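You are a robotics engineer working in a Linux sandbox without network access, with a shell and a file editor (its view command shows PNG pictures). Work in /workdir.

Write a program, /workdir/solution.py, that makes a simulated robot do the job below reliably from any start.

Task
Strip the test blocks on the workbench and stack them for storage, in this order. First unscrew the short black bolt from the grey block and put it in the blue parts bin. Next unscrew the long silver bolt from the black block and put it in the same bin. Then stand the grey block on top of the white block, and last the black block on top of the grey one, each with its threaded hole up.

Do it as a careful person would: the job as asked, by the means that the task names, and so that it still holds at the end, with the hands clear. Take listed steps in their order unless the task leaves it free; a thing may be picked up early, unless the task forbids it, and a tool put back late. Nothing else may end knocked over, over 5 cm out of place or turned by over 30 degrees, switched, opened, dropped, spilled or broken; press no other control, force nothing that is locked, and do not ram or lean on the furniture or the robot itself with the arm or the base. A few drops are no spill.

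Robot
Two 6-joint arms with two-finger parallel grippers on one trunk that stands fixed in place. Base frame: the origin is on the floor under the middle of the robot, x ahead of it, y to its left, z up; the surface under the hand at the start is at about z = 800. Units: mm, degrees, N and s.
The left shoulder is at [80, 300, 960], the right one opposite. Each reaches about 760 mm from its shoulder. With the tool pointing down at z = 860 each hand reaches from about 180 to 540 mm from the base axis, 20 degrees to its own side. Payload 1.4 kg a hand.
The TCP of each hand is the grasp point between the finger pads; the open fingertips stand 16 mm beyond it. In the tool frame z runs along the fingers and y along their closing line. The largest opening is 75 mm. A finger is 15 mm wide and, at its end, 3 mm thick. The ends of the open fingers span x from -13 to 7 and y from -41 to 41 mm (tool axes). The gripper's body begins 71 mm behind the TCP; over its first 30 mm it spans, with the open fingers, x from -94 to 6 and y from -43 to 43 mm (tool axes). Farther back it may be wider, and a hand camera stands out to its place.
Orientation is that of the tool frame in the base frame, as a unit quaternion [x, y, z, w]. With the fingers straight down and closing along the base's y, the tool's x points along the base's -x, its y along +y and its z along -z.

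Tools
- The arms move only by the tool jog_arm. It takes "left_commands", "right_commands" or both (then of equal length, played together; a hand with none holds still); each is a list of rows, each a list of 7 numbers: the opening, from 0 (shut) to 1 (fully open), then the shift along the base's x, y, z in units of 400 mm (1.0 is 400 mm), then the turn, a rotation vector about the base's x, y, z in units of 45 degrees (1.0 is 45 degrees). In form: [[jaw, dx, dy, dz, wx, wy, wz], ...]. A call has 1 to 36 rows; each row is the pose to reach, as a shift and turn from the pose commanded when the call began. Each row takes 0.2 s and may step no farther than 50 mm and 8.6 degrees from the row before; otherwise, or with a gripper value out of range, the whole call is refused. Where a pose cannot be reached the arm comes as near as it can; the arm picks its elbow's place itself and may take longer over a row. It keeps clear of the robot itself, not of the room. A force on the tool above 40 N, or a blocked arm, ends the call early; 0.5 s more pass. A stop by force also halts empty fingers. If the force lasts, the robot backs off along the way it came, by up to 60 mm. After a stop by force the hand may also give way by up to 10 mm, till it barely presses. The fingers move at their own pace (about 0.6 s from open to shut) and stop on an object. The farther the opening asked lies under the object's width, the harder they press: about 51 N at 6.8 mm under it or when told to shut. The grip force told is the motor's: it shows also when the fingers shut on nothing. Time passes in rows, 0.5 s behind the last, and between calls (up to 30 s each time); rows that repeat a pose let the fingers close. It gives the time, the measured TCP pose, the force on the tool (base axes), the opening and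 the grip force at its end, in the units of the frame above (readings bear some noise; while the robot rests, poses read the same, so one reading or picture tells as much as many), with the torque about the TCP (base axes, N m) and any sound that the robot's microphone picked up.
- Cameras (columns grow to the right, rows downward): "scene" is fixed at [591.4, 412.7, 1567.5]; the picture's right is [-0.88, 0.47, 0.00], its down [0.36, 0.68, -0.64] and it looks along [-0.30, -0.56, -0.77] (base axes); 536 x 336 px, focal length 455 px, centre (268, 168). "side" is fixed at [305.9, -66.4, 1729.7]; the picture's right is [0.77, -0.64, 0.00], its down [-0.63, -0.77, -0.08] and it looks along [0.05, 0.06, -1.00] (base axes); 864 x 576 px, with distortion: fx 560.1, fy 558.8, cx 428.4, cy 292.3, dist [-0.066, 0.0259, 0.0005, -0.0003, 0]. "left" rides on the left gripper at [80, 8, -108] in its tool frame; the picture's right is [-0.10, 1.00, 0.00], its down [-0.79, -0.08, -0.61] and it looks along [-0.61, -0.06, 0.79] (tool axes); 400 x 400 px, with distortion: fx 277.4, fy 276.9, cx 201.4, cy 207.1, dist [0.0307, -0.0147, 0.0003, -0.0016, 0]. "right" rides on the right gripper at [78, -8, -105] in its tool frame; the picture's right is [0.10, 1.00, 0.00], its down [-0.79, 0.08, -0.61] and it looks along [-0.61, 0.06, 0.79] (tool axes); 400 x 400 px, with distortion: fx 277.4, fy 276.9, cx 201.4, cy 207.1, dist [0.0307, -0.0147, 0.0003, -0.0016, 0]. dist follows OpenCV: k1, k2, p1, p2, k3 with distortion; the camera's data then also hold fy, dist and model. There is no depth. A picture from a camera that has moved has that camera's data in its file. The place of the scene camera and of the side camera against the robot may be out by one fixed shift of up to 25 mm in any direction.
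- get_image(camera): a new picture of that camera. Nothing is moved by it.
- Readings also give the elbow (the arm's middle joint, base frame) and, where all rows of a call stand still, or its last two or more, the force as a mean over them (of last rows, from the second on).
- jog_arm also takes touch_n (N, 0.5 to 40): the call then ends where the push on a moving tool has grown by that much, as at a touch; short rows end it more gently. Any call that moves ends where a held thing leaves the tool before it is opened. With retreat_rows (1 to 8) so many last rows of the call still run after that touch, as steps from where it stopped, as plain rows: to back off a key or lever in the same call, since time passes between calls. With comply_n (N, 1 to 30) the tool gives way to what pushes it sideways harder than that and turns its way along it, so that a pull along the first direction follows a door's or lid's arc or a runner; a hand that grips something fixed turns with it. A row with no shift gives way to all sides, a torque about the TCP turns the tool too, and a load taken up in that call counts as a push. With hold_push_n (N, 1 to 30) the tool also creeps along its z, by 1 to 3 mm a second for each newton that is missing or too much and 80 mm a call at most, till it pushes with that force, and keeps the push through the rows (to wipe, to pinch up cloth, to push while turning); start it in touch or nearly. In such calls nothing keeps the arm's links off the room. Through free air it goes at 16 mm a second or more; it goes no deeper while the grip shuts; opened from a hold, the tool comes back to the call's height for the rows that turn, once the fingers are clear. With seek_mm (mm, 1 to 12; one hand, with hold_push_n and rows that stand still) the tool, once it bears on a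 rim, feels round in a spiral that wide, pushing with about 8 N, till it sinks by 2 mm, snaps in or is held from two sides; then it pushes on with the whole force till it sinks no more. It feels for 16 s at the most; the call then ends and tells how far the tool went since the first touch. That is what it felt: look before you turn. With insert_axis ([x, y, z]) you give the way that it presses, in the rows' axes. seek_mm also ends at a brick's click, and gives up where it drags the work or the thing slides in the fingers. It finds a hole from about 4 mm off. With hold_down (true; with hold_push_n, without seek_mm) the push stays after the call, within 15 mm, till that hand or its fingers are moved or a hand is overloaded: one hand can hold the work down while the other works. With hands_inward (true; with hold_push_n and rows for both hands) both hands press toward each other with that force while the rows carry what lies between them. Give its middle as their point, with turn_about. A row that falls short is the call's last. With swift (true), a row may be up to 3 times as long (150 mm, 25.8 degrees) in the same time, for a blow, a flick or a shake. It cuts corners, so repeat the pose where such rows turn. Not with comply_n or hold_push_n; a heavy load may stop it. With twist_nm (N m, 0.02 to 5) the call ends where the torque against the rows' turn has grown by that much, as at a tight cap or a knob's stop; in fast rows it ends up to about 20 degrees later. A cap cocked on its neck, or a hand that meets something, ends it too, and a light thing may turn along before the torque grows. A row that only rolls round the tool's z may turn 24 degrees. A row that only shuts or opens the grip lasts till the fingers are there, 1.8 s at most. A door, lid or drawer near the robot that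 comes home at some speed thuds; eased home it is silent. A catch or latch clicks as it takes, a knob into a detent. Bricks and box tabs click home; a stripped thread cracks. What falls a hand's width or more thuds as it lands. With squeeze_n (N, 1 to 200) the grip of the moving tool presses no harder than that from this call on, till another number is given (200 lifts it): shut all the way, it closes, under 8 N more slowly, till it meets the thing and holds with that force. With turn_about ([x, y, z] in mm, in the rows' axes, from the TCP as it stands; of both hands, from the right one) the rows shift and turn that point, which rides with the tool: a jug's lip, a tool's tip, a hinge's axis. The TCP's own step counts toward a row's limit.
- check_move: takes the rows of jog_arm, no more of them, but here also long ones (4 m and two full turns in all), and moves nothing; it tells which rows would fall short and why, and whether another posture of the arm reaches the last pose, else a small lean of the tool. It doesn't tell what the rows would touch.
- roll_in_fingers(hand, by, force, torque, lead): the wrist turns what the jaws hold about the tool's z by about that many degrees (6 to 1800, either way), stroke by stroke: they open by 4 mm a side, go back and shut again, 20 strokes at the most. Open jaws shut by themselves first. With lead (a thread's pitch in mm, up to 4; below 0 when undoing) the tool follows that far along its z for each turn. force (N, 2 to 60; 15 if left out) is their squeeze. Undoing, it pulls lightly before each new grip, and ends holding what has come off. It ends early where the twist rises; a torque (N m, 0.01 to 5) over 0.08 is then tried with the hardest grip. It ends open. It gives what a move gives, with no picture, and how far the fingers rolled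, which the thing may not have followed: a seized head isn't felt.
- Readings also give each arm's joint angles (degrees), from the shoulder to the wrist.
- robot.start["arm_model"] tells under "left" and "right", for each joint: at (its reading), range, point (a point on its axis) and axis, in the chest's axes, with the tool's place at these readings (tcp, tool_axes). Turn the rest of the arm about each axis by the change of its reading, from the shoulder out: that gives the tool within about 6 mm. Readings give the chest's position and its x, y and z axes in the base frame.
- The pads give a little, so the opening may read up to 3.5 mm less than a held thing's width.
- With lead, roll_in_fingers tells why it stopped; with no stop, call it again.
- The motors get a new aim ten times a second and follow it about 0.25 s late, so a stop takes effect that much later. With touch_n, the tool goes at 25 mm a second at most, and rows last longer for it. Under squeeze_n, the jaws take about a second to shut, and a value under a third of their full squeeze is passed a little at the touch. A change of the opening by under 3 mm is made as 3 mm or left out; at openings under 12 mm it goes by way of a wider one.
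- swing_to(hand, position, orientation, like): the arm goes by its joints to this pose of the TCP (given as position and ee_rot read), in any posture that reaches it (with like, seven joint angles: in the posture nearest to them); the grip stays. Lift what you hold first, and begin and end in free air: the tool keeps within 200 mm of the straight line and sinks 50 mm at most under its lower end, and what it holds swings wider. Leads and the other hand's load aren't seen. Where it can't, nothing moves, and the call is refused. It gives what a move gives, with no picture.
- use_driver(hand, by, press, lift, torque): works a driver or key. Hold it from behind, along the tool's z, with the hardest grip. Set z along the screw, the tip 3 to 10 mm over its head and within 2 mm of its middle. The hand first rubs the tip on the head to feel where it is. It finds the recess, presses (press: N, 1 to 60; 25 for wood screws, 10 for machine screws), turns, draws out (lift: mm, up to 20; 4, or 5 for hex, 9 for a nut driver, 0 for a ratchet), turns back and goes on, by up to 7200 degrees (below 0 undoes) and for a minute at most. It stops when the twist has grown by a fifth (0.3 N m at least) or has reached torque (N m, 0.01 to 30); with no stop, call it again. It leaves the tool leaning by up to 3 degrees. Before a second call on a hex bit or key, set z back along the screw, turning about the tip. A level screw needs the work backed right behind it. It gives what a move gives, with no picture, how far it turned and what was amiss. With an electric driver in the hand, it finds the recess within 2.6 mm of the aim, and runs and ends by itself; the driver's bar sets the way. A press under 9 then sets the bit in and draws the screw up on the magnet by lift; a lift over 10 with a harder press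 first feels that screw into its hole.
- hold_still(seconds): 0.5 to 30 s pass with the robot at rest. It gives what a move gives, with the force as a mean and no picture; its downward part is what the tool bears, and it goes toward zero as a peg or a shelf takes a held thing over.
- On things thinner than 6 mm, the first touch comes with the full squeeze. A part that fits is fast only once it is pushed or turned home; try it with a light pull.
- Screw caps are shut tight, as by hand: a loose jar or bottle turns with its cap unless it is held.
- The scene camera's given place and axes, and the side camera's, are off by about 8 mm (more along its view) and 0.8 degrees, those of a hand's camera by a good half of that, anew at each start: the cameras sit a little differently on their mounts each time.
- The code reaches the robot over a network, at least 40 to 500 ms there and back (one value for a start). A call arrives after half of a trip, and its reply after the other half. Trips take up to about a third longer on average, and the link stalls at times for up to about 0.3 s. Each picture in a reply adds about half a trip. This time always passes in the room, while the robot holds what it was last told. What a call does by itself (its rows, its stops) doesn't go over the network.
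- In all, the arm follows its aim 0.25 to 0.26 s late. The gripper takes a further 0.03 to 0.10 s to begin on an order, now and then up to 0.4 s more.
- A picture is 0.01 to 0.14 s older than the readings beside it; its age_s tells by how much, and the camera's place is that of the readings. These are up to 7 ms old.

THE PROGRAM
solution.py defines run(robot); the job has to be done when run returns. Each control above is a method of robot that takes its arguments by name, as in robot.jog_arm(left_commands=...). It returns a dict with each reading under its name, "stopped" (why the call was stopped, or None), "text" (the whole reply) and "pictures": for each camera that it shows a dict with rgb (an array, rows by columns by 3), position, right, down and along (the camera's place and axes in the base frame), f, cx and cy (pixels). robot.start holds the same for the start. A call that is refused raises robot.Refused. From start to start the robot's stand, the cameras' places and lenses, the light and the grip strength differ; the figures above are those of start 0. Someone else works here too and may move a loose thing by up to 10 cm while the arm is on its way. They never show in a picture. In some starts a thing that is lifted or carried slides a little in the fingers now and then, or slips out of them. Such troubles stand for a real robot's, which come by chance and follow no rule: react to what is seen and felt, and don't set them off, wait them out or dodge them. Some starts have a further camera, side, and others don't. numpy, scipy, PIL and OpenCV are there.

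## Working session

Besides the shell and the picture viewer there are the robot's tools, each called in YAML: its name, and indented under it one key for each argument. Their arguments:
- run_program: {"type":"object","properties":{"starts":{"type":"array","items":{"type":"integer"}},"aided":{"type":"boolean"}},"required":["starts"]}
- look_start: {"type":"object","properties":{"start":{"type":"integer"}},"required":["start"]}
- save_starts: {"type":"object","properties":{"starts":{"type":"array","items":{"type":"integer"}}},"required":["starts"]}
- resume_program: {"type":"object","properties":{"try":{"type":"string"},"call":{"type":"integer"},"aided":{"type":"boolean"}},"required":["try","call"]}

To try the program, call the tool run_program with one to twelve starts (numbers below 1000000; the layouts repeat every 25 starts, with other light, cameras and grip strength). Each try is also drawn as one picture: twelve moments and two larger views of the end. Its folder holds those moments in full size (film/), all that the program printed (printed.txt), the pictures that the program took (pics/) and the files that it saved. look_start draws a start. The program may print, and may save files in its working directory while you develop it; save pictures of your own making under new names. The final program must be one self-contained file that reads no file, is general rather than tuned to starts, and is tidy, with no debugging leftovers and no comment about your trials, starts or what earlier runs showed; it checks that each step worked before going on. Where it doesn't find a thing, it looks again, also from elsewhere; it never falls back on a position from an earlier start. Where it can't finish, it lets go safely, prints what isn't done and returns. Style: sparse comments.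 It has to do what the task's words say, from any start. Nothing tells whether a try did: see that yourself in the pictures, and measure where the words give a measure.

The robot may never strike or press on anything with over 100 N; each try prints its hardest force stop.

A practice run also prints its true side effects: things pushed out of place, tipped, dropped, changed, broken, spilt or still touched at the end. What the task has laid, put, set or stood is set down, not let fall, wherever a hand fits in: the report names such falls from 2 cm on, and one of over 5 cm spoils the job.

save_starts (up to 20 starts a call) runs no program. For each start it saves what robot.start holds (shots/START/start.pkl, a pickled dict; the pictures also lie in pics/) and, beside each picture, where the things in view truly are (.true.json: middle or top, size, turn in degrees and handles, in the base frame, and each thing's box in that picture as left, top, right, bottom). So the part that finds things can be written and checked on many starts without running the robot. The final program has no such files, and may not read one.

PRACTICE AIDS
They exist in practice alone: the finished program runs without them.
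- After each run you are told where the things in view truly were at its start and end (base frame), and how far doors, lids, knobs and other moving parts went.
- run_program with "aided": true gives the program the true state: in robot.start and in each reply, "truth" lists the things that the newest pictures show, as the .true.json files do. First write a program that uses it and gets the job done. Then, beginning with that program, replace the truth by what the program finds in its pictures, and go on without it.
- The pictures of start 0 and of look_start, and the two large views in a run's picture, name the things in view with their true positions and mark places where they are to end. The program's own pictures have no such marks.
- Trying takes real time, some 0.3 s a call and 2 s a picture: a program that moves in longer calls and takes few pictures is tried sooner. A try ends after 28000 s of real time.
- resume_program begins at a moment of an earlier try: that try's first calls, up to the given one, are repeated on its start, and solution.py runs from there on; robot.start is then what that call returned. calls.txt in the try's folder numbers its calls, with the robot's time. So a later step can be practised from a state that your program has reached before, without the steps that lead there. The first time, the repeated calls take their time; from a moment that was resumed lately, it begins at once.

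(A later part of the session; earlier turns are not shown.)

```bash
cd /workdir; cat > summ.py <<'E'
import pickle,json,glob,os,sys
for s in range(40):
    d=pickle.load(open(f'shots/{s}/start.pkl','rb'))
    th={}
    for c in d['pictures']:
        for t in json.load(open(f'shots/{s}/pics/000_{c}.true.json'))['things']:
            th.setdefault((t['name'],tuple(t['centre'])),(t,[]))[1].append(c[:2])
    print(s,list(d['pictures']),'scene',d['pictures']['scene']['position'],d['pictures']['scene']['f'],d['pictures']['scene']['rgb'].shape,'chest',d['chest position'],d['left_position'],d['right_position'])
    for k,(t,c) in sorted(th.items()):
        if 'dowel' in k[0]: continue
        print('    ',t['name'],t['centre'],t['size'],t['yaw'],t['foot_top_z'],c)
E
python3 summ.py | head -190
```

```text
0 ['scene', 'right', 'left', 'side'] scene [ 591.4  412.7 1567.5] 455.2 (336, 536, 3) chest [-0.3, 0.0, 960.1] [397.8, 302.8, 885.7] [396.3, -300.7, 884.4]
     long bolt [372.0, -218.0, 880.0] [11.0, 13.0, 49.0] -90.0 [855.0, 904.0] ['sc', 'ri', 'le', 'si']
     parts bin [539.0, -100.0, 838.0] [105.0, 139.0, 76.0] -90.0 [800.0, 876.0] ['sc', 'ri', 'le', 'si']
     short bolt [372.0, -18.0, 870.0] [11.0, 13.0, 30.0] -90.0 [855.0, 885.0] ['sc', 'ri', 'le', 'si']
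     test block [380.0, -200.0, 834.0] [62.0, 56.0, 67.0] -90.0 [800.0, 867.0] ['sc', 'ri', 'le', 'si']
     test block [380.0, 0.0, 834.0] [62.0, 56.0, 67.0] -90.0 [800.0, 867.0] ['sc', 'ri', 'le', 'si']
     test block [500.0, 120.0, 834.0] [62.0, 56.0, 67.0] -90.0 [800.0, 867.0] ['sc', 'ri', 'le', 'si']
1 ['scene', 'right', 'left', 'side'] scene [ 563.8  404.5 1593.4] 451.3 (336, 536, 3) chest [-0.1, 0.0, 959.9] [397.3, 300.3, 885.2] [397.2, -299.8, 884.6]
     long bolt [422.0, -218.0, 880.0] [11.0, 13.0, 49.0] -90.0 [855.0, 904.0] ['sc', 'ri', 'le', 'si']
     parts bin [589.0, -100.0, 838.0] [105.0, 139.0, 76.0] -90.0 [800.0, 876.0] ['sc', 'ri', 'le', 'si']
     short bolt [422.0, -18.0, 870.0] [11.0, 13.0, 30.0] -90.0 [855.0, 885.0] ['sc', 'ri', 'le', 'si']
     test block [430.0, -200.0, 834.0] [62.0, 56.0, 67.0] -90.0 [800.0, 867.0] ['sc', 'ri', 'le', 'si']
     test block [430.0, 0.0, 834.0] [62.0, 56.0, 67.0] -90.0 [800.0, 867.0] ['sc', 'ri', 'le', 'si']
     test block [550.0, 120.0, 834.0] [62.0, 56.0, 67.0] -90.0 [800.0, 867.0] ['sc', 'ri', 'le', 'si']
2 ['scene', 'right', 'left', 'side'] scene [ 726.1 -315.1 1583.6] 391.7 (336, 536, 3) chest [0.3, -0.0, 960.1] [397.2, 297.3, 885.6] [397.9, -299.9, 884.6]
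     long bolt [422.0, -168.0, 880.0] [11.0, 13.0, 49.0] -90.0 [855.0, 904.0] ['sc', 'ri', 'le', 'si']
     parts bin [589.0, -50.0, 838.0] [105.0, 139.0, 76.0] -90.0 [800.0, 876.0] ['sc', 'ri', 'le', 'si']
     pin rack [572.0, -685.0, 811.0] [150.0, 44.0, 22.0] -90.0 [800.0, 822.0] ['sc', 'ri', 'le', 'si']
     short bolt [422.0, 32.0, 870.0] [11.0, 13.0, 30.0] -90.0 [855.0, 885.0] ['sc', 'ri', 'le', 'si']
     test block [430.0, -150.0, 834.0] [62.0, 56.0, 67.0] -90.0 [800.0, 867.0] ['sc', 'ri', 'le', 'si']
     test block [430.0, 50.0, 834.0] [62.0, 56.0, 67.0] -90.0 [800.0, 867.0] ['sc', 'ri', 'le', 'si']
     test block [550.0, 170.0, 834.0] [62.0, 56.0, 67.0] -90.0 [800.0, 867.0] ['sc', 'ri', 'le', 'si']
3 ['scene', 'right', 'left', 'side'] scene [ 515.3  470.1 1543.9] 456.3 (336, 536, 3) chest [-0.0, -0.2, 959.9] [396.8, 299.3, 885.3] [396.9, -300.9, 884.4]
     long bolt [372.0, -218.0, 880.0] [11.0, 13.0, 49.0] -90.0 [855.0, 904.0] ['sc', 'ri', 'le', 'si']
     parts bin [539.0, -100.0, 838.0] [105.0, 139.0, 76.0] -90.0 [800.0, 876.0] ['sc', 'ri', 'le', 'si']
     short bolt [372.0, -18.0, 870.0] [11.0, 13.0, 30.0] -90.0 [855.0, 885.0] ['sc', 'ri', 'le', 'si']
     test block [380.0, -200.0, 834.0] [62.0, 56.0, 67.0] -90.0 [800.0, 867.0] ['sc', 'ri', 'le', 'si']
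     test block [380.0, 0.0, 834.0] [62.0, 56.0, 67.0] -90.0 [800.0, 867.0] ['sc', 'ri', 'le', 'si']
     test block [500.0, 120.0, 834.0] [62.0, 56.0, 67.0] -90.0 [800.0, 867.0] ['sc', 'ri', 'le', 'si']
4 ['scene', 'right', 'left', 'side'] scene [ 748.4  490.  1433. ] 461.6 (336, 536, 3) chest [0.1, 0.0, 960.2] [399.0, 299.6, 885.6] [393.6, -299.7, 884.9]
     long bolt [422.0, -218.0, 880.0] [11.0, 13.0, 49.0] -90.0 [855.0, 904.0] ['sc', 'ri', 'le', 'si']
     parts bin [589.0, -100.0, 838.0] [105.0, 139.0, 76.0] -90.0 [800.0, 876.0] ['sc', 'ri', 'le', 'si']
     short bolt [422.0, -18.0, 870.0] [11.0, 13.0, 30.0] -90.0 [855.0, 885.0] ['sc', 'ri', 'le', 'si']
     test block [430.0, -200.0, 834.0] [62.0, 56.0, 67.0] -90.0 [800.0, 867.0] ['sc', 'ri', 'le', 'si']
     test block [430.0, 0.0, 834.0] [62.0, 56.0, 67.0] -90.0 [800.0, 867.0] ['sc', 'ri', 'le', 'si']
     test block [550.0, 120.0, 834.0] [62.0, 56.0, 67.0] -90.0 [800.0, 867.0] ['sc', 'ri', 'le', 'si']
5 ['scene', 'right', 'left', 'side'] scene [ 592.5 -488.5 1516.5] 461.6 (336, 536, 3) chest [0.0, -0.0, 960.1] [397.2, 299.4, 885.7] [397.5, -299.7, 884.4]
     long bolt [422.0, -168.0, 880.0] [11.0, 13.0, 49.0] -90.0 [855.0, 904.0] ['sc', 'ri', 'le', 'si']
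     parts bin [589.0, -50.0, 838.0] [105.0, 139.0, 76.0] -90.0 [800.0, 876.0] ['sc', 'ri', 'le', 'si']
     pin rack [572.0, -685.0, 811.0] [150.0, 44.0, 22.0] -90.0 [800.0, 822.0] ['sc', 'ri', 'le', 'si']
     short bolt [422.0, 32.0, 870.0] [11.0, 13.0, 30.0] -90.0 [855.0, 885.0] ['sc', 'ri', 'le', 'si']
     test block [430.0, -150.0, 834.0] [62.0, 56.0, 67.0] -90.0 [800.0, 867.0] ['sc', 'ri', 'le', 'si']
     test block [430.0, 50.0, 834.0] [62.0, 56.0, 67.0] -90.0 [800.0, 867.0] ['sc', 'ri', 'le', 'si']
     test block [550.0, 170.0, 834.0] [62.0, 56.0, 67.0] -90.0 [800.0, 867.0] ['sc', 'ri', 'le', 'si']
6 ['scene', 'right', 'left', 'side'] scene [ 726.   460.9 1451.5] 461.6 (336, 536, 3) chest [-0.1, -0.0, 959.8] [398.9, 302.9, 884.9] [397.5, -300.0, 884.1]
     long bolt [372.0, -218.0, 880.0] [11.0, 13.0, 49.0] -90.0 [855.0, 904.0] ['sc', 'ri', 'le', 'si']
     parts bin [539.0, -100.0, 838.0] [105.0, 139.0, 76.0] -90.0 [800.0, 876.0] ['sc', 'ri', 'le', 'si']
     short bolt [372.0, -18.0, 870.0] [11.0, 13.0, 30.0] -90.0 [855.0, 885.0] ['sc', 'ri', 'le', 'si']
     test block [380.0, -200.0, 834.0] [62.0, 56.0, 67.0] -90.0 [800.0, 867.0] ['sc', 'ri', 'le', 'si']
     test block [380.0, 0.0, 834.0] [62.0, 56.0, 67.0] -90.0 [800.0, 867.0] ['sc', 'ri', 'le', 'si']
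     test block [500.0, 120.0, 834.0] [62.0, 56.0, 67.0] -90.0 [800.0, 867.0] ['sc', 'ri', 'le', 'si']
7 ['scene', 'right', 'left', 'side'] scene [ 858.6  370.6 1457.6] 461.6 (336, 536, 3) chest [-0.1, -0.0, 959.9] [397.6, 302.6, 885.3] [398.7, -298.0, 884.3]
     long bolt [422.0, -218.0, 880.0] [11.0, 13.0, 49.0] -90.0 [855.0, 904.0] ['sc', 'ri', 'le', 'si']
     parts bin [589.0, -100.0, 838.0] [105.0, 139.0, 76.0] -90.0 [800.0, 876.0] ['sc', 'ri', 'le', 'si']
     short bolt [422.0, -18.0, 870.0] [11.0, 13.0, 30.0] -90.0 [855.0, 885.0] ['sc', 'ri', 'le', 'si']
     test block [430.0, -200.0, 834.0] [62.0, 56.0, 67.0] -90.0 [800.0, 867.0] ['sc', 'ri', 'le', 'si']
     test block [430.0, 0.0, 834.0] [62.0, 56.0, 67.0] -90.0 [800.0, 867.0] ['sc', 'ri', 'le', 'si']
     test block [550.0, 120.0, 834.0] [62.0, 56.0, 67.0] -90.0 [800.0, 867.0] ['sc', 'ri', 'le', 'si']
8 ['scene', 'right', 'left', 'side'] scene [ 904.  -129.7 1531.4] 384.5 (336, 536, 3) chest [0.1, 0.1, 960.1] [397.2, 300.7, 885.5] [397.6, -299.3, 884.3]
     long bolt [422.0, -168.0, 880.0] [11.0, 13.0, 49.0] -90.0 [855.0, 904.0] ['sc', 'ri', 'le', 'si']
     parts bin [589.0, -50.0, 838.0] [105.0, 139.0, 76.0] -90.0 [800.0, 876.0] ['sc', 'ri', 'le', 'si']
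     short bolt [422.0, 32.0, 870.0] [11.0, 13.0, 30.0] -90.0 [855.0, 885.0] ['sc', 'ri', 'le', 'si']
     test block [430.0, -150.0, 834.0] [62.0, 56.0, 67.0] -90.0 [800.0, 867.0] ['sc', 'ri', 'le', 'si']
     test block [430.0, 50.0, 834.0] [62.0, 56.0, 67.0] -90.0 [800.0, 867.0] ['sc', 'ri', 'le', 'si']
     test block [550.0, 170.0, 834.0] [62.0, 56.0, 67.0] -90.0 [800.0, 867.0] ['sc', 'ri', 'le', 'si']
9 ['scene', 'right', 'left', 'side'] scene [ 757.4  796.7 1626.2] 461.6 (336, 536, 3) chest [0.0, -0.1, 960.0] [399.9, 300.2, 885.5] [397.3, -300.0, 884.1]
     long bolt [372.0, -218.0, 880.0] [11.0, 13.0, 49.0] -90.0 [855.0, 904.0] ['sc', 'ri', 'le', 'si']
     parts bin [539.0, -100.0, 838.0] [105.0, 139.0, 76.0] -90.0 [800.0, 876.0] ['sc', 'ri', 'le', 'si']
     short bolt [372.0, -18.0, 870.0] [11.0, 13.0, 30.0] -90.0 [855.0, 885.0] ['sc', 'ri', 'le', 'si']
     test block [380.0, -200.0, 834.0] [62.0, 56.0, 67.0] -90.0 [800.0, 867.0] ['sc', 'ri', 'le', 'si']
     test block [380.0, 0.0, 834.0] [62.0, 56.0, 67.0] -90.0 [800.0, 867.0] ['sc', 'ri', 'le', 'si']
     test block [500.0, 120.0, 834.0] [62.0, 56.0, 67.0] -90.0 [800.0, 867.0] ['sc', 'ri', 'le', 'si']
10 ['scene', 'right', 'left', 'side'] scene [ 619.7  470.5 1521.3] 457.0 (336, 536, 3) chest [-0.1, -0.1, 960.0] [397.4, 297.3, 885.3] [396.2, -297.9, 884.3]
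     long bolt [422.0, -218.0, 880.0] [11.0, 13.0, 49.0] -90.0 [855.0, 904.0] ['sc', 'ri', 'le', 'si']
     parts bin [589.0, -100.0, 838.0] [105.0, 139.0, 76.0] -90.0 [800.0, 876.0] ['sc', 'ri', 'le', 'si']
     short bolt [422.0, -18.0, 870.0] [11.0, 13.0, 30.0] -90.0 [855.0, 885.0] ['sc', 'ri', 'le', 'si']
     test block [430.0, -200.0, 834.0] [62.0, 56.0, 67.0] -90.0 [800.0, 867.0] ['sc', 'ri', 'le', 'si']
     test block [430.0, 0.0, 834.0] [62.0, 56.0, 67.0] -90.0 [800.0, 867.0] ['sc', 'ri', 'le', 'si']
     test block [550.0, 120.0, 834.0] [62.0, 56.0, 67.0] -90.0 [800.0, 867.0] ['sc', 'ri', 'le', 'si']
11 ['scene', 'right', 'left', 'side'] scene [ 907.5 -408.9 1356.6] 439.8 (336, 536, 3) chest [0.2, 0.0, 960.1] [398.1, 298.5, 891.1] [398.5, -299.7, 888.2]
     long bolt [422.0, -168.0, 880.0] [11.0, 13.0, 49.0] -90.0 [855.0, 904.0] ['sc', 'ri', 'le', 'si']
     parts bin [589.0, -50.0, 838.0] [105.0, 139.0, 76.0] -90.0 [800.0, 876.0] ['sc', 'ri', 'le', 'si']
     pin rack [572.0, -685.0, 811.0] [150.0, 44.0, 22.0] -90.0 [800.0, 822.0] ['sc', 'ri', 'le', 'si']
     short bolt [422.0, 32.0, 870.0] [11.0, 13.0, 30.0] -90.0 [855.0, 885.0] ['sc', 'ri', 'le', 'si']
     test block [430.0, -150.0, 834.0] [62.0, 56.0, 67.0] -90.0 [800.0, 867.0] ['sc', 'ri', 'le', 'si']
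     test block [430.0, 50.0, 834.0] [62.0, 56.0, 67.0] -90.0 [800.0, 867.0] ['sc', 'ri', 'le', 'si']
     test block [550.0, 170.0, 834.0] [62.0, 56.0, 67.0] -90.0 [800.0, 867.0] ['sc', 'ri', 'le', 'si']
12 ['scene', 'right', 'left', 'side'] scene [ 629.   449.2 1543.5] 458.3 (336, 536, 3) chest [0.0, 0.1, 960.0] [399.5, 302.6, 885.9] [394.4, -300.4, 884.7]
     long bolt [422.0, -218.0, 880.0] [11.0, 13.0, 49.0] -90.0 [855.0, 904.0] ['sc', 'ri', 'le', 'si']
     parts bin [589.0, -100.0, 838.0] [105.0, 139.0, 76.0] -90.0 [800.0, 876.0] ['sc', 'ri', 'le', 'si']
     short bolt [422.0, -18.0, 870.0] [11.0, 13.0, 30.0] -90.0 [855.0, 885.0] ['sc', 'ri', 'le', 'si']
     test block [430.0, -200.0, 834.0] [62.0, 56.0, 67.0] -90.0 [800.0, 867.0] ['sc', 'ri', 'le', 'si']
     test block [430.0, 0.0, 834.0] [62.0, 56.0, 67.0] -90.0 [800.0, 867.0] ['sc', 'ri', 'le', 'si']
     test block [550.0, 120.0, 834.0] [62.0, 56.0, 67.0] -90.0 [800.0, 867.0] ['sc', 'ri', 'le', 'si']
13 ['scene', 'right', 'left', 'side'] scene [ 771.3 -318.5 1555.8] 391.3 (336, 536, 3) chest [0.0, 0.0, 960.1] [394.1, 300.0, 887.4] [397.9, -299.5, 884.4]
     long bolt [422.0, -168.0, 880.0] [11.0, 13.0, 49.0] -90.0 [855.0, 904.0] ['sc', 'ri', 'le', 'si']
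     parts bin [589.0, -50.0, 838.0] [105.0, 139.0, 76.0] -90.0 [800.0, 876.0] ['sc', 'ri', 'le', 'si']
     short bolt [422.0, 32.0, 870.0] [11.0, 13.0, 30.0] -90.0 [855.0, 885.0] ['sc', 'ri', 'le', 'si']
     test block [430.0, -150.0, 834.0] [62.0, 56.0, 67.0] -90.0 [800.0, 867.0] ['sc', 'ri', 'le', 'si']
     test block [430.0, 50.0, 834.0] [62.0, 56.0, 67.0] -90.0 [800.0, 867.0] ['sc', 'ri', 'le', 'si']
     test block [550.0, 170.0, 834.0] [62.0, 56.0, 67.0] -90.0 [800.0, 867.0] ['sc', 'ri', 'le', 'si']
14 ['scene', 'right', 'left', 'side'] scene [ 845.8  -34.7 1594.6] 384.8 (336, 536, 3) chest [0.1, 0.1, 959.9] [397.2, 300.8, 885.6] [398.1, -300.6, 884.6]
     long bolt [422.0, -218.0, 880.0] [11.0, 13.0, 49.0] -90.0 [855.0, 904.0] ['sc', 'ri', 'le', 'si']
     parts bin [589.0, -100.0, 838.0] [105.0, 139.0, 76.0] -90.0 [800.0, 876.0] ['sc', 'ri', 'le', 'si']
     short bolt [422.0, -18.0, 870.0] [11.0, 13.0, 30.0] -90.0 [855.0, 885.0] ['sc', 'ri', 'le', 'si']
     test block [430.0, -200.0, 834.0] [62.0, 56.0, 67.0] -90.0 [800.0, 867.0] ['sc', 'ri', 'le', 'si']
     test block [430.0, 0.0, 834.0] [62.0, 56.0, 67.0] -90.0 [800.0, 867.0] ['sc', 'ri', 'le', 'si']
     test block [550.0, 120.0, 834.0] [62.0, 56.0, 67.0] -90.0 [800.0, 867.0] ['sc', 'ri', 'le', 'si']
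15 ['scene', 'right', 'left', 'side'] scene [ 862.4  398.2 1421.1] 455.7 (336, 536, 3) chest [0.0, 0.1, 960.0] [396.7, 297.3, 885.0] [398.1, -299.4, 884.1]
     long bolt [422.0, -168.0, 880.0] [11.0, 13.0, 49.0] -90.0 [855.0, 904.0] ['sc', 'ri', 'le', 'si']
     parts bin [589.0, -50.0, 838.0] [105.0, 139.0, 76.0] -90.0 [800.0, 876.0] ['sc', 'ri', 'le', 'si']
     pin rack [572.0, -685.0, 811.0] [150.0, 44.0, 22.0] -90.0 [800.0, 822.0] ['sc', 'ri', 'le', 'si']
     short bolt [422.0, 32.0, 870.0] [11.0, 13.0, 30.0] -90.0 [855.0, 885.0] ['sc', 'ri', 'le', 'si']
     test block [430.0, -150.0, 834.0] [62.0, 56.0, 67.0] -90.0 [800.0, 867.0] ['sc', 'ri', 'le', 'si']
     test block [430.0, 50.0, 834.0] [62.0, 56.0, 67.0] -90.0 [800.0, 867.0] ['sc', 'ri', 'le', 'si']
     test block [550.0, 170.0, 834.0] [62.0, 56.0, 67.0] -90.0 [800.0, 867.0] ['sc', 'ri', 'le', 'si']
16 ['scene', 'right', 'left', 'side'] scene [ 196.6  436.2 1543.8] 363.0 (336, 536, 3) chest [0.3, 0.1, 960.0] [394.3, 297.6, 889.5] [395.1, -299.5, 884.5]
     long bolt [422.0, -218.0, 880.0] [11.0, 13.0, 49.0] -90.0 [855.0, 904.0] ['sc', 'ri', 'le', 'si']
     parts bin [589.0, -100.0, 838.0] [105.0, 139.0, 76.0] -90.0 [800.0, 876.0] ['sc', 'ri', 'le', 'si']
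     short bolt [422.0, -18.0, 870.0] [11.0, 13.0, 30.0] -90.0 [855.0, 885.0] ['sc', 'ri', 'le', 'si']
     test block [430.0, -200.0, 834.0] [62.0, 56.0, 67.0] -90.0 [800.0, 867.0] ['sc', 'ri', 'le', 'si']
     test block [430.0, 0.0, 834.0] [62.0, 56.0, 67.0] -90.0 [800.0, 867.0] ['sc', 'ri', 'le', 'si']
     test block [550.0, 120.0, 834.0] [62.0, 56.0, 67.0] -90.0 [800.0, 867.0] ['sc', 'ri', 'le', 'si']
17 ['scene', 'right', 'left', 'side'] scene [ 846.4 -292.  1515.5] 390.7 (336, 536, 3) chest [-0.2, 0.0, 959.9] [397.0, 297.5, 885.3] [397.4, -299.9, 884.4]
     long bolt [422.0, -168.0, 880.0] [11.0, 13.0, 49.0] -90.0 [855.0, 904.0] ['sc', 'ri', 'le', 'si']
     parts bin [589.0, -50.0, 838.0] [105.0, 139.0, 76.0] -90.0 [800.0, 876.0] ['sc', 'ri', 'le', 'si']
     pin rack [572.0, -685.0, 811.0] [150.0, 44.0, 22.0] -90.0 [800.0, 822.0] ['sc', 'ri', 'le', 'si']
     short bolt [422.0, 32.0, 870.0] [11.0, 13.0, 30.0] -90.0 [855.0, 885.0] ['sc', 'ri', 'le', 'si']
     test block [430.0, -150.0, 834.0] [62.0, 56.0, 67.0] -90.0 [800.0, 867.0] ['sc', 'ri', 'le', 'si']
     test block [430.0, 50.0, 834.0] [62.0, 56.0, 67.0] -90.0 [800.0, 867.0] ['sc', 'ri', 'le', 'si']
     test block [550.0, 170.0, 834.0] [62.0, 56.0, 67.0] -90.0 [800.0, 867.0] ['sc', 'ri', 'le', 'si']
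18 ['scene', 'right', 'left', 'side'] scene [ 651.6  746.3 1750.2] 461.6 (336, 536, 3) chest [0.0, 0.0, 960.1] [397.6, 300.4, 885.4] [397.6, -299.7, 884.3]
     long bolt [422.0, -168.0, 880.0] [11.0, 13.0, 49.0] -90.0 [855.0, 904.0] ['sc', 'ri', 'le', 'si']
     parts bin [589.0, -50.0, 838.0] [105.0, 139.0, 76.0] -90.0 [800.0, 876.0] ['sc', 'ri', 'le', 'si']
     pin rack [572.0, -685.0, 811.0] [150.0, 44.0, 22.0] -90.0 [800.0, 822.0] ['sc', 'ri', 'le', 'si']
     short bolt [422.0, 32.0, 870.0] [11.0, 13.0, 30.0] -90.0 [855.0, 885.0] ['sc', 'ri', 'le', 'si']
     test block [430.0, -150.0, 834.0] [62.0, 56.0, 67.0] -90.0 [800.0, 867.0] ['sc', 'ri', 'le', 'si']
     test block [430.0, 50.0, 834.0] [62.0, 56.0, 67.0] -90.0 [800.0, 867.0] ['sc', 'ri', 'le', 'si']
     test block [550.0, 170.0, 834.0] [62.0, 56.0, 67.0] -90.0 [800.0, 867.0] ['sc', 'ri', 'le', 'si']
19 ['scene', 'right', 'left', 'side'] scene [ 601.1  447.1 1554. ] 427.9 (336, 536, 3) chest [0.1, -0.2, 960.0] [397.5, 302.4, 886.2] [397.7, -300.6, 884.5]
     long bolt [422.0, -168.0, 880.0] [11.0, 13.0, 49.0] -90.0 [855.0, 904.0] ['sc', 'ri', 'le', 'si']
     parts bin [589.0, -50.0, 838.0] [105.0, 139.0, 76.0] -90.0 [800.0, 876.0] ['sc', 'ri', 'le', 'si']
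     pin rack [572.0, -685.0, 811.0] [150.0, 44.0, 22.0] -90.0 [800.0, 822.0] ['sc', 'ri', 'le', 'si']
     short bolt [422.0, 32.0, 870.0] [11.0, 13.0, 30.0] -90.0 [855.0, 885.0] ['sc', 'ri', 'le', 'si']
     test block [430.0, -150.0, 834.0] [62.0, 56.0, 67.0] -90.0 [800.0, 867.0] ['sc', 'ri', 'le', 'si']
     test block [430.0, 50.0, 834.0] [62.0, 56.0, 67.0] -90.0 [800.0, 867.0] ['sc', 'ri', 'le', 'si']
     test block [550.0, 170.0, 834.0] [62.0, 56.0, 67.0] -90.0 [800.0, 867.0] ['sc', 'ri', 'le', 'si']
20 ['scene', 'right', 'left', 'side'] scene [ 637.3  426.7 1549.7] 419.7 (336, 536, 3) chest [0.1, -0.1, 960.0] [398.7, 297.2, 887.3] [395.4, -300.1, 885.7]
     long bolt [422.0, -168.0, 880.0] [11.0, 13.0, 49.0] -90.0 [855.0, 904.0] ['sc', 'ri', 'le', 'si']
     parts bin [589.0, -50.0, 838.0] [105.0, 139.0, 76.0] -90.0 [800.0, 876.0] ['sc', 'ri', 'le', 'si']
     pin rack [572.0, -685.0, 811.0] [150.0, 44.0, 22.0] -90.0 [800.0, 822.0] ['sc', 'ri', 'le', 'si']
     short bolt [422.0, 32.0, 870.0] [11.0, 13.0, 30.0] -90.0 [855.0, 885.0] ['sc', 'ri', 'le', 'si']
     test block [430.0, -150.0, 834.0] [62.0, 56.0, 67.0] -90.0 [800.0, 867.0] ['sc', 'ri', 'le', 'si']
     test block [430.0, 50.0, 834.0] [62.0, 56.0, 67.0] -90.0 [800.0, 867.0] ['sc', 'ri', 'le', 'si']
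     test block [550.0, 170.0, 834.0] [62.0, 56.0, 67.0] -90.0 [800.0, 867.0] ['sc', 'ri', 'le', 'si']
21 ['scene', 'right', 'left', 'side'] scene [ 616.7  503.3 1495.5] 439.6 (336, 536, 3) chest [0.1, -0.0, 960.0] [398.2, 300.7, 886.8] [394.8, -300.0, 885.1]
     long bolt [422.0, -168.0, 880.0] [11.0, 13.0, 49.0] -90.0 [855.0, 904.0] ['sc', 'ri', 'le', 'si']
     parts bin [589.0, -50.0, 838.0] [105.0, 139.0, 76.0] -90.0 [800.0, 876.0] ['sc', 'ri', 'le', 'si']
     pin rack [572.0, -685.0, 811.0] [150.0, 44.0, 22.0] -90.0 [800.0, 822.0] ['sc', 'ri', 'le', 'si']
     short bolt [422.0, 32.0, 870.0] [11.0, 13.0, 30.0] -90.0 [855.0, 885.0] ['sc', 'ri', 'le', 'si']
     test block [430.0, -150.0, 834.0] [62.0, 56.0, 67.0] -90.0 [800.0, 867.0] ['sc', 'ri', 'le', 'si']
     test block [430.0, 50.0, 834.0] [62.0, 56.0, 67.0] -90.0 [800.0, 867.0] ['sc', 'ri', 'le', 'si']
     test block [550.0, 170.0, 834.0] [62.0, 56.0, 67.0] -90.0 [800.0, 867.0] ['sc', 'ri', 'le', 'si']
22 ['scene', 'right', 'left', 'side'] scene [ 697.2  432.2 1523.1] 424.9 (336, 536, 3) chest [-0.1, -0.1, 960.0] [394.6, 301.0, 888.5] [399.1, -299.6, 884.2]
     long bolt [422.0, -168.0, 880.0] [11.0, 13.0, 49.0] -90.0 [855.0, 904.0] ['sc', 'ri', 'le', 'si']
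     parts bin [589.0, -50.0, 838.0] [105.0, 139.0, 76.0] -90.0 [800.0, 876.0] ['sc', 'ri', 'le', 'si']
     pin rack [572.0, -685.0, 811.0] [150.0, 44.0, 22.0] -90.0 [800.0, 822.0] ['sc', 'ri', 'le', 'si']
     short bolt [422.0, 32.0, 870.0] [11.0, 13.0, 30.0] -90.0 [855.0, 885.0] ['sc', 'ri', 'le', 'si']
     test block [430.0, -150.0, 834.0] [62.0, 56.0, 67.0] -90.0 [800.0, 867.0] ['sc', 'ri', 'le', 'si']
     test block [430.0, 50.0, 834.0] [62.0, 56.0, 67.0] -90.0 [800.0, 867.0] ['sc', 'ri', 'le', 'si']
     test block [550.0, 170.0, 834.0] [62.0, 56.0, 67.0] -90.0 [800.0, 867.0] ['sc', 'ri', 'le', 'si']
23 ['scene', 'right', 'left', 'side'] scene [ 764.7  456.2 1457.2] 441.6 (336, 536, 3) chest [-0.1, -0.1, 959.9] [398.1, 301.0, 885.5] [395.3, -299.4, 884.2]
     long bolt [422.0, -168.0, 880.0] [11.0, 13.0, 49.0] -90.0 [855.0, 904.0] ['sc', 'ri', 'le', 'si']
     parts bin [589.0, -50.0, 838.0] [105.0, 139.0, 76.0] -90.0 [800.0, 876.0] ['sc', 'ri', 'le', 'si']
     pin rack [572.0, -685.0, 811.0] [150.0, 44.0, 22.0] -90.0 [800.0, 822.0] ['sc', 'ri', 'le', 'si']
     short bolt [422.0, 32.0, 870.0] [11.0, 13.0, 30.0] -90.0 [855.0, 885.0] ['sc', 'ri', 'le', 'si']
     test block [430.0, -150.0, 834.0] [62.0, 56.0, 67.0] -90.0 [800.0, 867.0] ['sc', 'ri', 'le', 'si']
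     test block [430.0, 50.0, 834.0] [62.0, 56.0, 67.0] -90.0 [800.0, 867.0] ['sc', 'ri', 'le', 'si']
     test block [550.0, 170.0, 834.0] [62.0, 56.0, 67.0] -90.0 [800.0, 867.0] ['sc', 'ri', 'le', 'si']
24 ['scene', 'right', 'left', 'side'] scene [ 800.8  233.  1577.8] 413.0 (336, 536, 3) chest [-0.0, 0.0, 960.2] [397.8, 297.1, 884.7] [397.7, -302.8, 884.1]
     long bolt [422.0, -168.0, 880.0] [11.0, 13.0, 49.0] -90.0 [855.0, 904.0] ['sc', 'ri', 'le', 'si']
     parts bin [589.0, -50.0, 838.0] [105.0, 139.0, 76.0] -90.0 [800.0, 876.0] ['sc', 'ri', 'le', 'si']
     pin rack [572.0, -685.0, 811.0] [150.0, 44.0, 22.0] -90.0 [800.0, 822.0] ['sc', 'ri', 'le', 'si']
     short bolt [422.0, 32.0, 870.0] [11.0, 13.0, 30.0] -90.0 [855.0, 885.0] ['sc', 'ri', 'le', 'si']
     test block [430.0, -150.0, 834.0] [62.0, 56.0, 67.0] -90.0 [800.0, 867.0] ['sc', 'ri', 'le', 'si']
     test block [430.0, 50.0, 834.0] [62.0, 56.0, 67.0] -90.0 [800.0, 867.0] ['sc', 'ri', 'le', 'si']
     test block [550.0, 170.0, 834.0] [62.0, 56.0, 67.0] -90.0 [800.0, 867.0] ['sc', 'ri', 'le', 'si']
25 ['scene', 'right', 'left', 'side'] scene [ 212.5  639.  1862.8] 461.6 (336, 536, 3) chest [-0.1, -0.1, 960.0] [397.8, 300.7, 885.4] [396.6, -299.7, 884.3]
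     long bolt [372.0, -218.0, 880.0] [11.0, 13.0, 49.0] -90.0 [855.0, 904.0] ['sc', 'ri', 'le', 'si']
     parts bin [539.0, -100.0, 838.0] [105.0, 139.0, 76.0] -90.0 [800.0, 876.0] ['sc', 'ri', 'le', 'si']
```

```bash
cd /workdir; cat > mont.py <<'E'
import pickle,cv2,numpy as np,sys
def mont(ims,cols,w=None):
    h0=max(i.shape[0] for i in ims); w0=max(i.shape[1] for i in ims)
    rows=(len(ims)+cols-1)//cols
    M=np.zeros((rows*h0,cols*w0,3),np.uint8)
    for k,i in enumerate(ims):
        M[k//cols*h0:k//cols*h0+i.shape[0],k%cols*w0:k%cols*w0+i.shape[1]]=i
    return M
if __name__=='__main__':
  for part in range(3):
    ims=[]
    for s in range(part*12,part*12+12):
        d=pickle.load(open(f'shots/{s}/start.pkl','rb'))
        im=d['pictures']['scene']['rgb'][...,::-1].copy()
        cv2.putText(im,str(s),(5,20),0,0.7,(0,255,255),2)
        ims.append(im)
    cv2.imwrite(f'/tmp/m{part}.png',mont(ims,3))
E
python3 mont.py
```

```text
(no output)
```

View /tmp/m0.png

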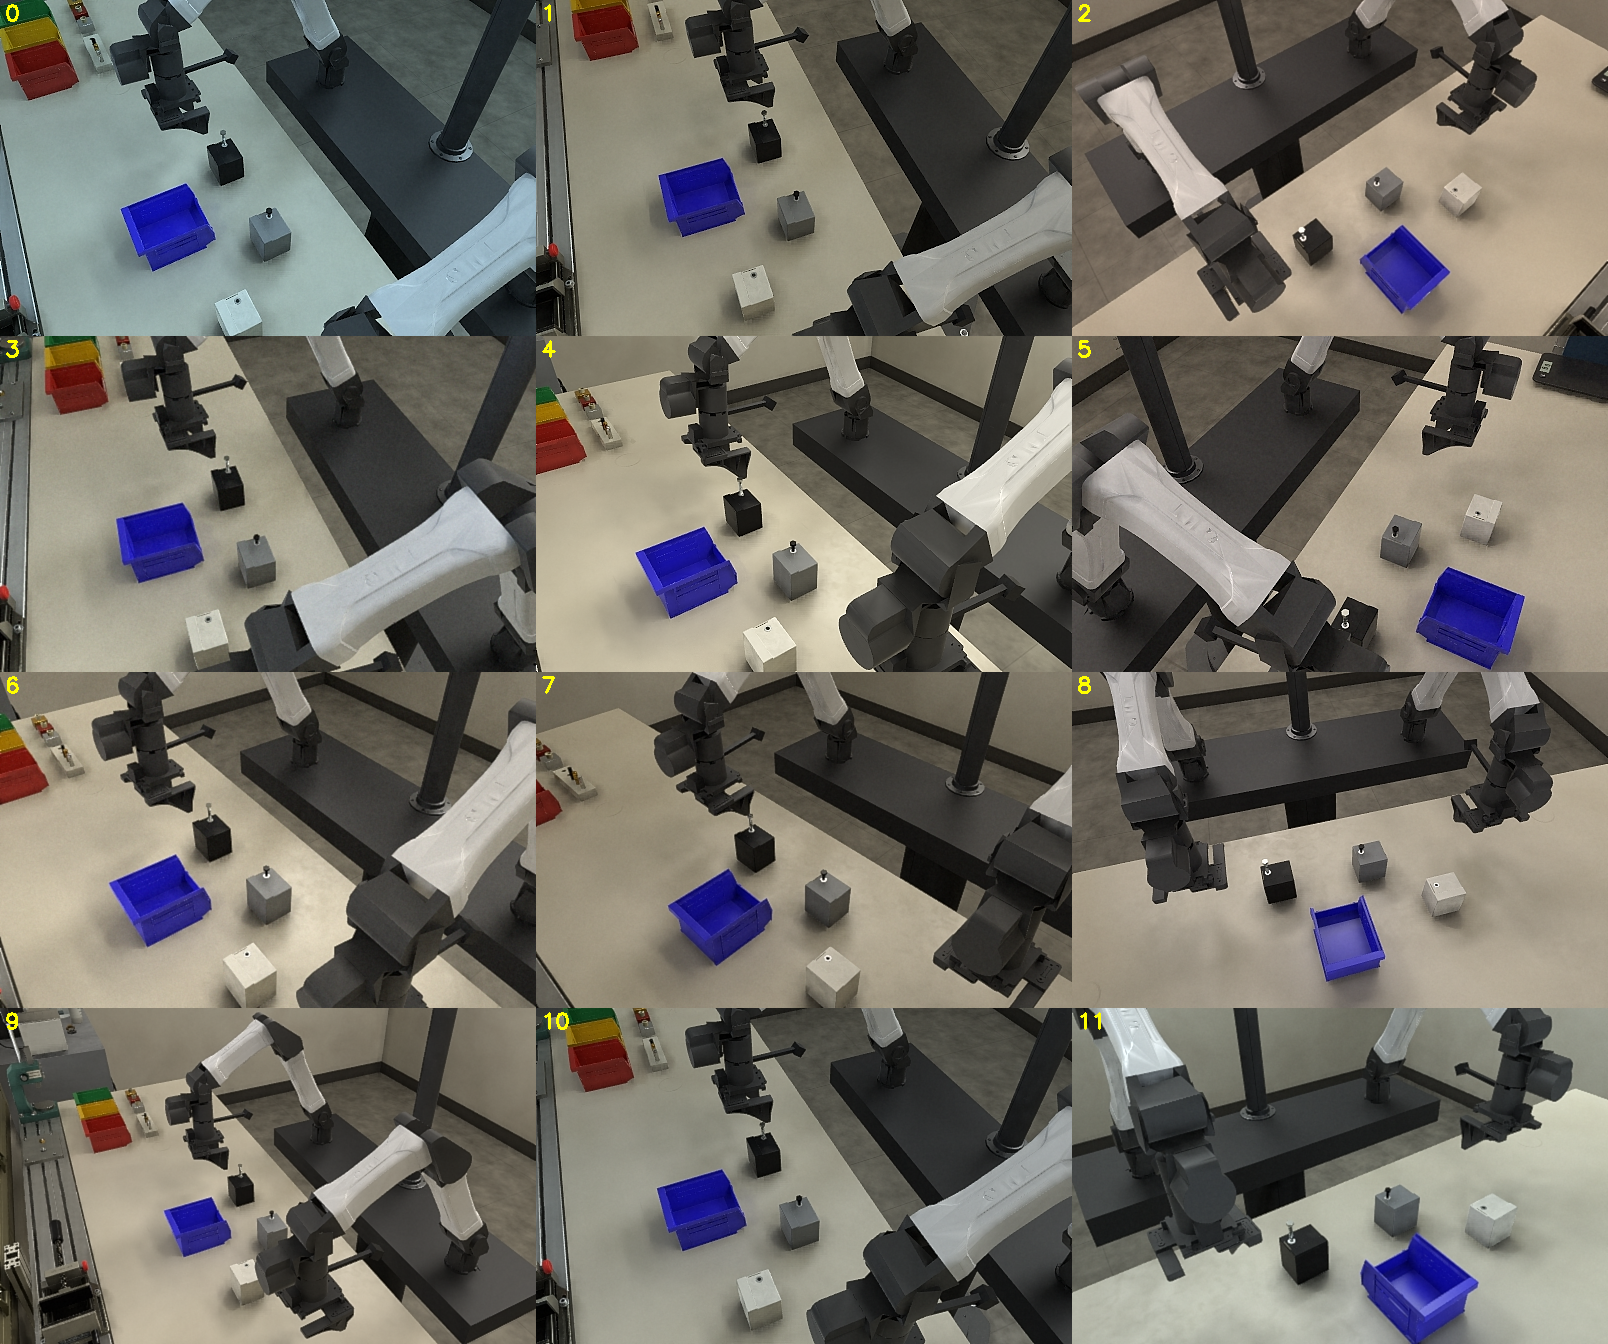

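View /tmp/m1.png

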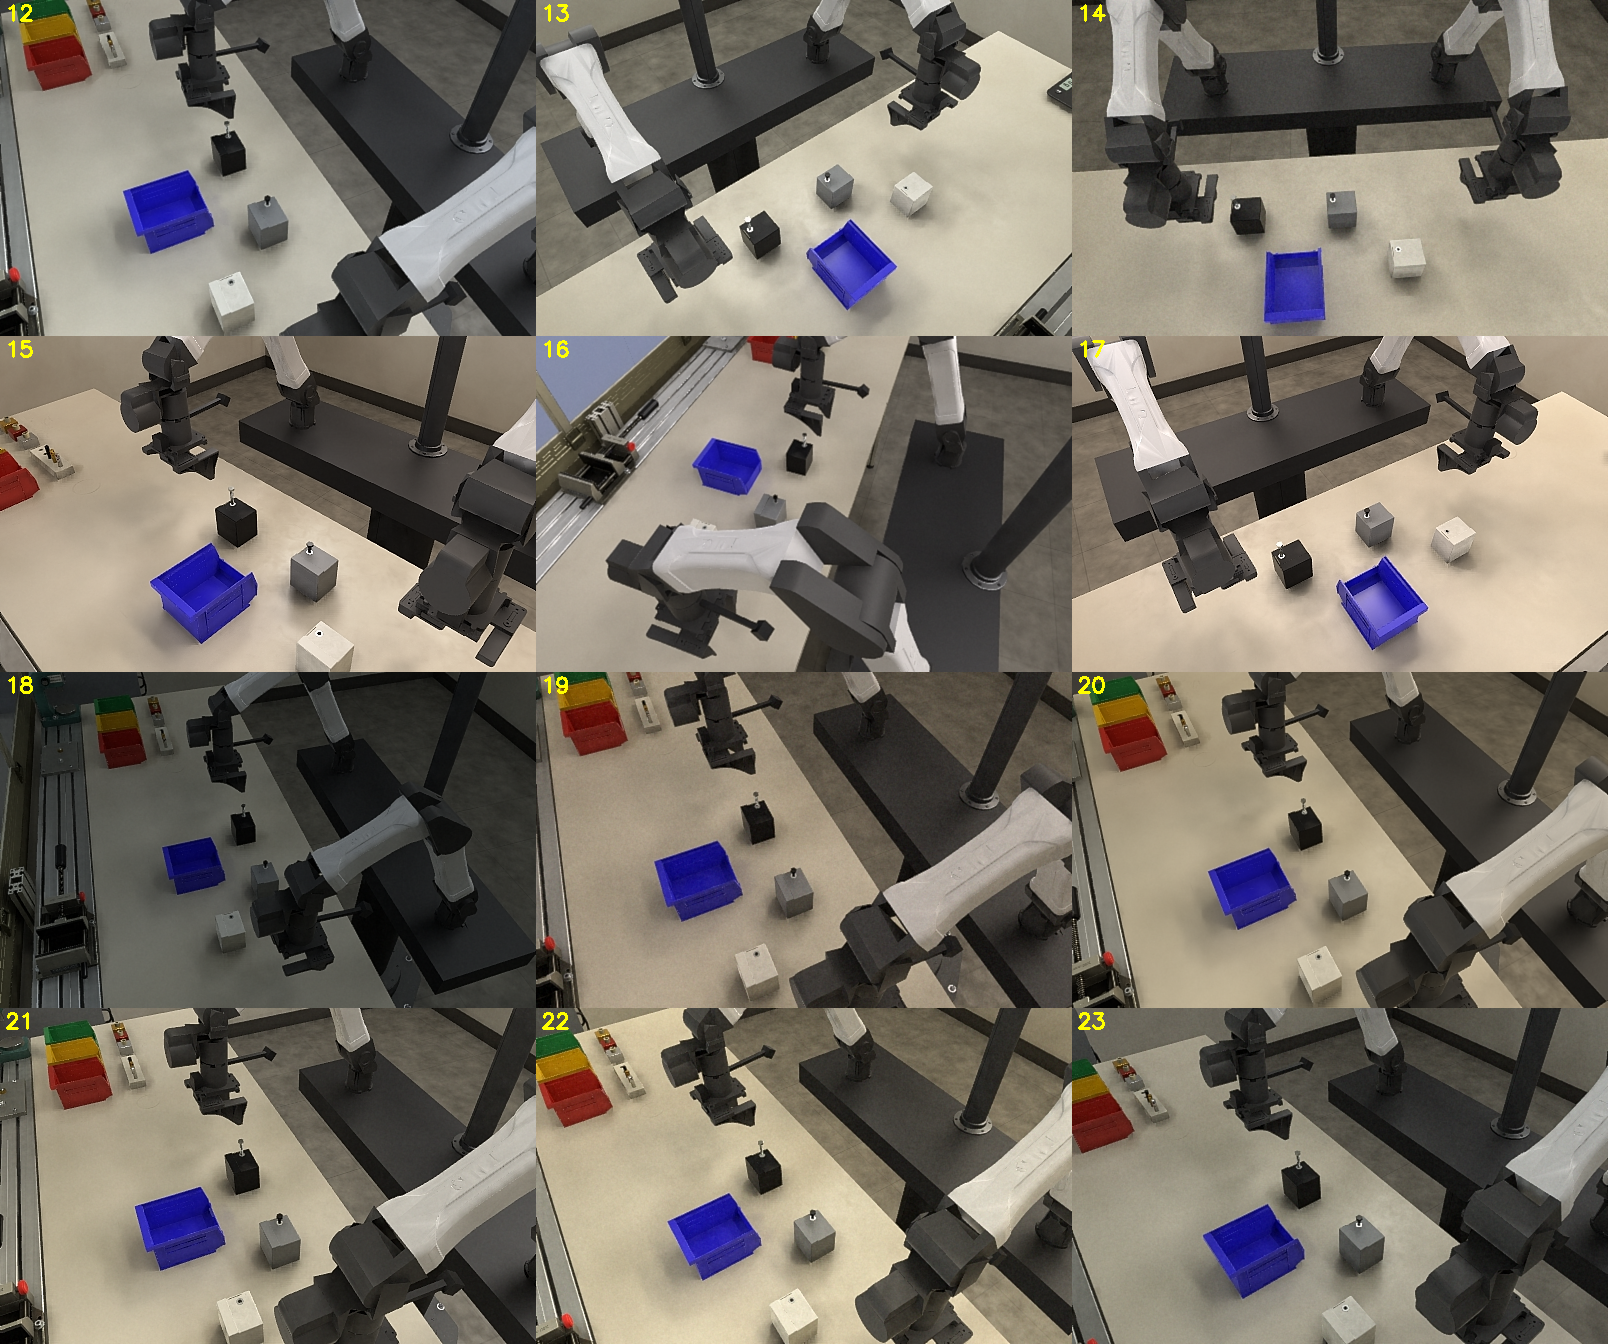

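```bash
cd /workdir; python3 - <<'E'
import pickle,json
for s in range(40):
    d=pickle.load(open(f'shots/{s}/start.pkl','rb'))
    t=json.load(open(f'shots/{s}/pics/000_scene.true.json'))['things']
    p=d['pictures']
    print(s,[x['centre'][:2] for x in t if x['name']=='short bolt'],'side' in p and (p['side']['position'].round().tolist(),p['side']['rgb'].shape[:2],p['side']['f']),p['right']['f'],p['right']['rgb'].shape[:2],p['right']['rgb'].mean().round())
import cv2,numpy as np
from mont import mont
ims=[]
for s in [0,1,2,3,8,11,17,18]:
    d=pickle.load(open(f'shots/{s}/start.pkl','rb'))
    ims.append(d['pictures']['right']['rgb'][...,::-1])
cv2.imwrite('/tmp/a.png',mont(ims,4))
E
```

```text
0 [[372.0, -18.0]] ([306.0, -66.0, 1730.0], (576, 864), 560.1) 277.4 (400, 400) 100.0
1 [[422.0, -18.0]] ([248.0, -83.0, 1708.0], (576, 864), 724.3) 277.4 (400, 400) 102.0
2 [[422.0, 32.0]] ([536.0, 163.0, 2062.0], (576, 864), 724.3) 277.4 (400, 400) 116.0
3 [[372.0, -18.0]] ([193.0, 5.0, 1713.0], (576, 864), 724.3) 277.4 (400, 400) 99.0
4 [[422.0, -18.0]] ([278.0, -190.0, 1693.0], (576, 864), 698.9) 277.4 (400, 400) 123.0
5 [[422.0, 32.0]] ([461.0, 35.0, 1729.0], (576, 864), 638.7) 277.4 (400, 400) 108.0
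6 [[372.0, -18.0]] ([316.0, 38.0, 1733.0], (576, 864), 678.2) 277.4 (400, 400) 124.0
7 [[422.0, -18.0]] ([362.0, 51.0, 1730.0], (576, 864), 724.3) 277.4 (400, 400) 96.0
8 [[422.0, 32.0]] ([258.0, 62.0, 1713.0], (576, 864), 724.3) 277.4 (400, 400) 109.0
9 [[372.0, -18.0]] ([149.0, -105.0, 1693.0], (576, 864), 724.3) 277.4 (400, 400) 114.0
10 [[422.0, -18.0]] ([369.0, -24.0, 1728.0], (576, 864), 724.3) 277.4 (400, 400) 110.0
11 [[422.0, 32.0]] ([533.0, -20.0, 1721.0], (576, 864), 622.8) 277.4 (400, 400) 116.0
12 [[422.0, -18.0]] ([598.0, -103.0, 1704.0], (576, 864), 591.3) 277.4 (400, 400) 104.0
13 [[422.0, 32.0]] ([255.0, -52.0, 1712.0], (576, 864), 724.3) 277.4 (400, 400) 146.0
14 [[422.0, -18.0]] ([274.0, 206.0, 1689.0], (576, 864), 567.0) 277.4 (400, 400) 112.0
15 [[422.0, 32.0]] ([243.0, 188.0, 1685.0], (576, 864), 656.6) 277.4 (400, 400) 106.0
16 [[422.0, -18.0]] ([277.0, -193.0, 1692.0], (576, 864), 703.2) 277.4 (400, 400) 117.0
17 [[422.0, 32.0]] ([270.0, 34.0, 1715.0], (576, 864), 705.8) 277.4 (400, 400) 147.0
18 [[422.0, 32.0]] ([392.0, 173.0, 1712.0], (576, 864), 724.3) 277.4 (400, 400) 119.0
19 [[422.0, 32.0]] ([182.0, 60.0, 1694.0], (576, 864), 724.3) 277.4 (400, 400) 130.0
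20 [[422.0, 32.0]] ([362.0, -62.0, 1726.0], (576, 864), 645.5) 277.4 (400, 400) 125.0
21 [[422.0, 32.0]] ([290.0, 48.0, 1721.0], (576, 864), 724.3) 277.4 (400, 400) 115.0
22 [[422.0, 32.0]] ([390.0, -68.0, 1729.0], (576, 864), 724.3) 277.4 (400, 400) 123.0
23 [[422.0, 32.0]] ([256.0, 31.0, 1714.0], (576, 864), 720.2) 277.4 (400, 400) 91.0
24 [[422.0, 32.0]] ([106.0, -113.0, 2032.0], (576, 864), 724.3) 277.4 (400, 400) 134.0
25 [[372.0, -18.0]] ([421.0, -122.0, 1721.0], (576, 864), 556.7) 277.4 (400, 400) 108.0
26 [[422.0, -18.0]] ([174.0, -73.0, 2052.0], (576, 864), 724.3) 277.4 (400, 400) 108.0
27 [[422.0, 32.0]] ([182.0, 47.0, 1692.0], (576, 864), 724.3) 277.4 (400, 400) 121.0
28 [[372.0, -18.0]] ([316.0, -218.0, 1701.0], (576, 864), 724.3) 277.4 (400, 400) 125.0
29 [[422.0, -18.0]] ([333.0, -105.0, 1717.0], (576, 864), 654.6) 277.4 (400, 400) 108.0
30 [[422.0, 32.0]] ([242.0, -42.0, 2069.0], (576, 864), 724.3) 277.4 (400, 400) 134.0
31 [[372.0, -18.0]] ([204.0, 108.0, 1711.0], (576, 864), 703.2) 277.4 (400, 400) 138.0
32 [[422.0, -18.0]] ([177.0, 81.0, 1689.0], (576, 864), 724.3) 277.4 (400, 400) 140.0
33 [[422.0, 32.0]] ([219.0, 84.0, 1702.0], (576, 864), 724.3) 277.4 (400, 400) 101.0
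34 [[372.0, -18.0]] ([198.0, -72.0, 1711.0], (576, 864), 705.0) 277.4 (400, 400) 106.0
35 [[422.0, -18.0]] ([564.0, 348.0, 2013.0], (576, 864), 724.3) 277.4 (400, 400) 146.0
36 [[422.0, 32.0]] ([248.0, -3.0, 1711.0], (576, 864), 724.3) 277.4 (400, 400) 96.0
37 [[422.0, -18.0]] ([358.0, 8.0, 1731.0], (576, 864), 698.9) 277.4 (400, 400) 109.0
38 [[422.0, 32.0]] ([188.0, 103.0, 1687.0], (576, 864), 724.3) 277.4 (400, 400) 115.0
39 [[422.0, -18.0]] ([314.0, -157.0, 1708.0], (576, 864), 674.9) 277.4 (400, 400) 138.0
```

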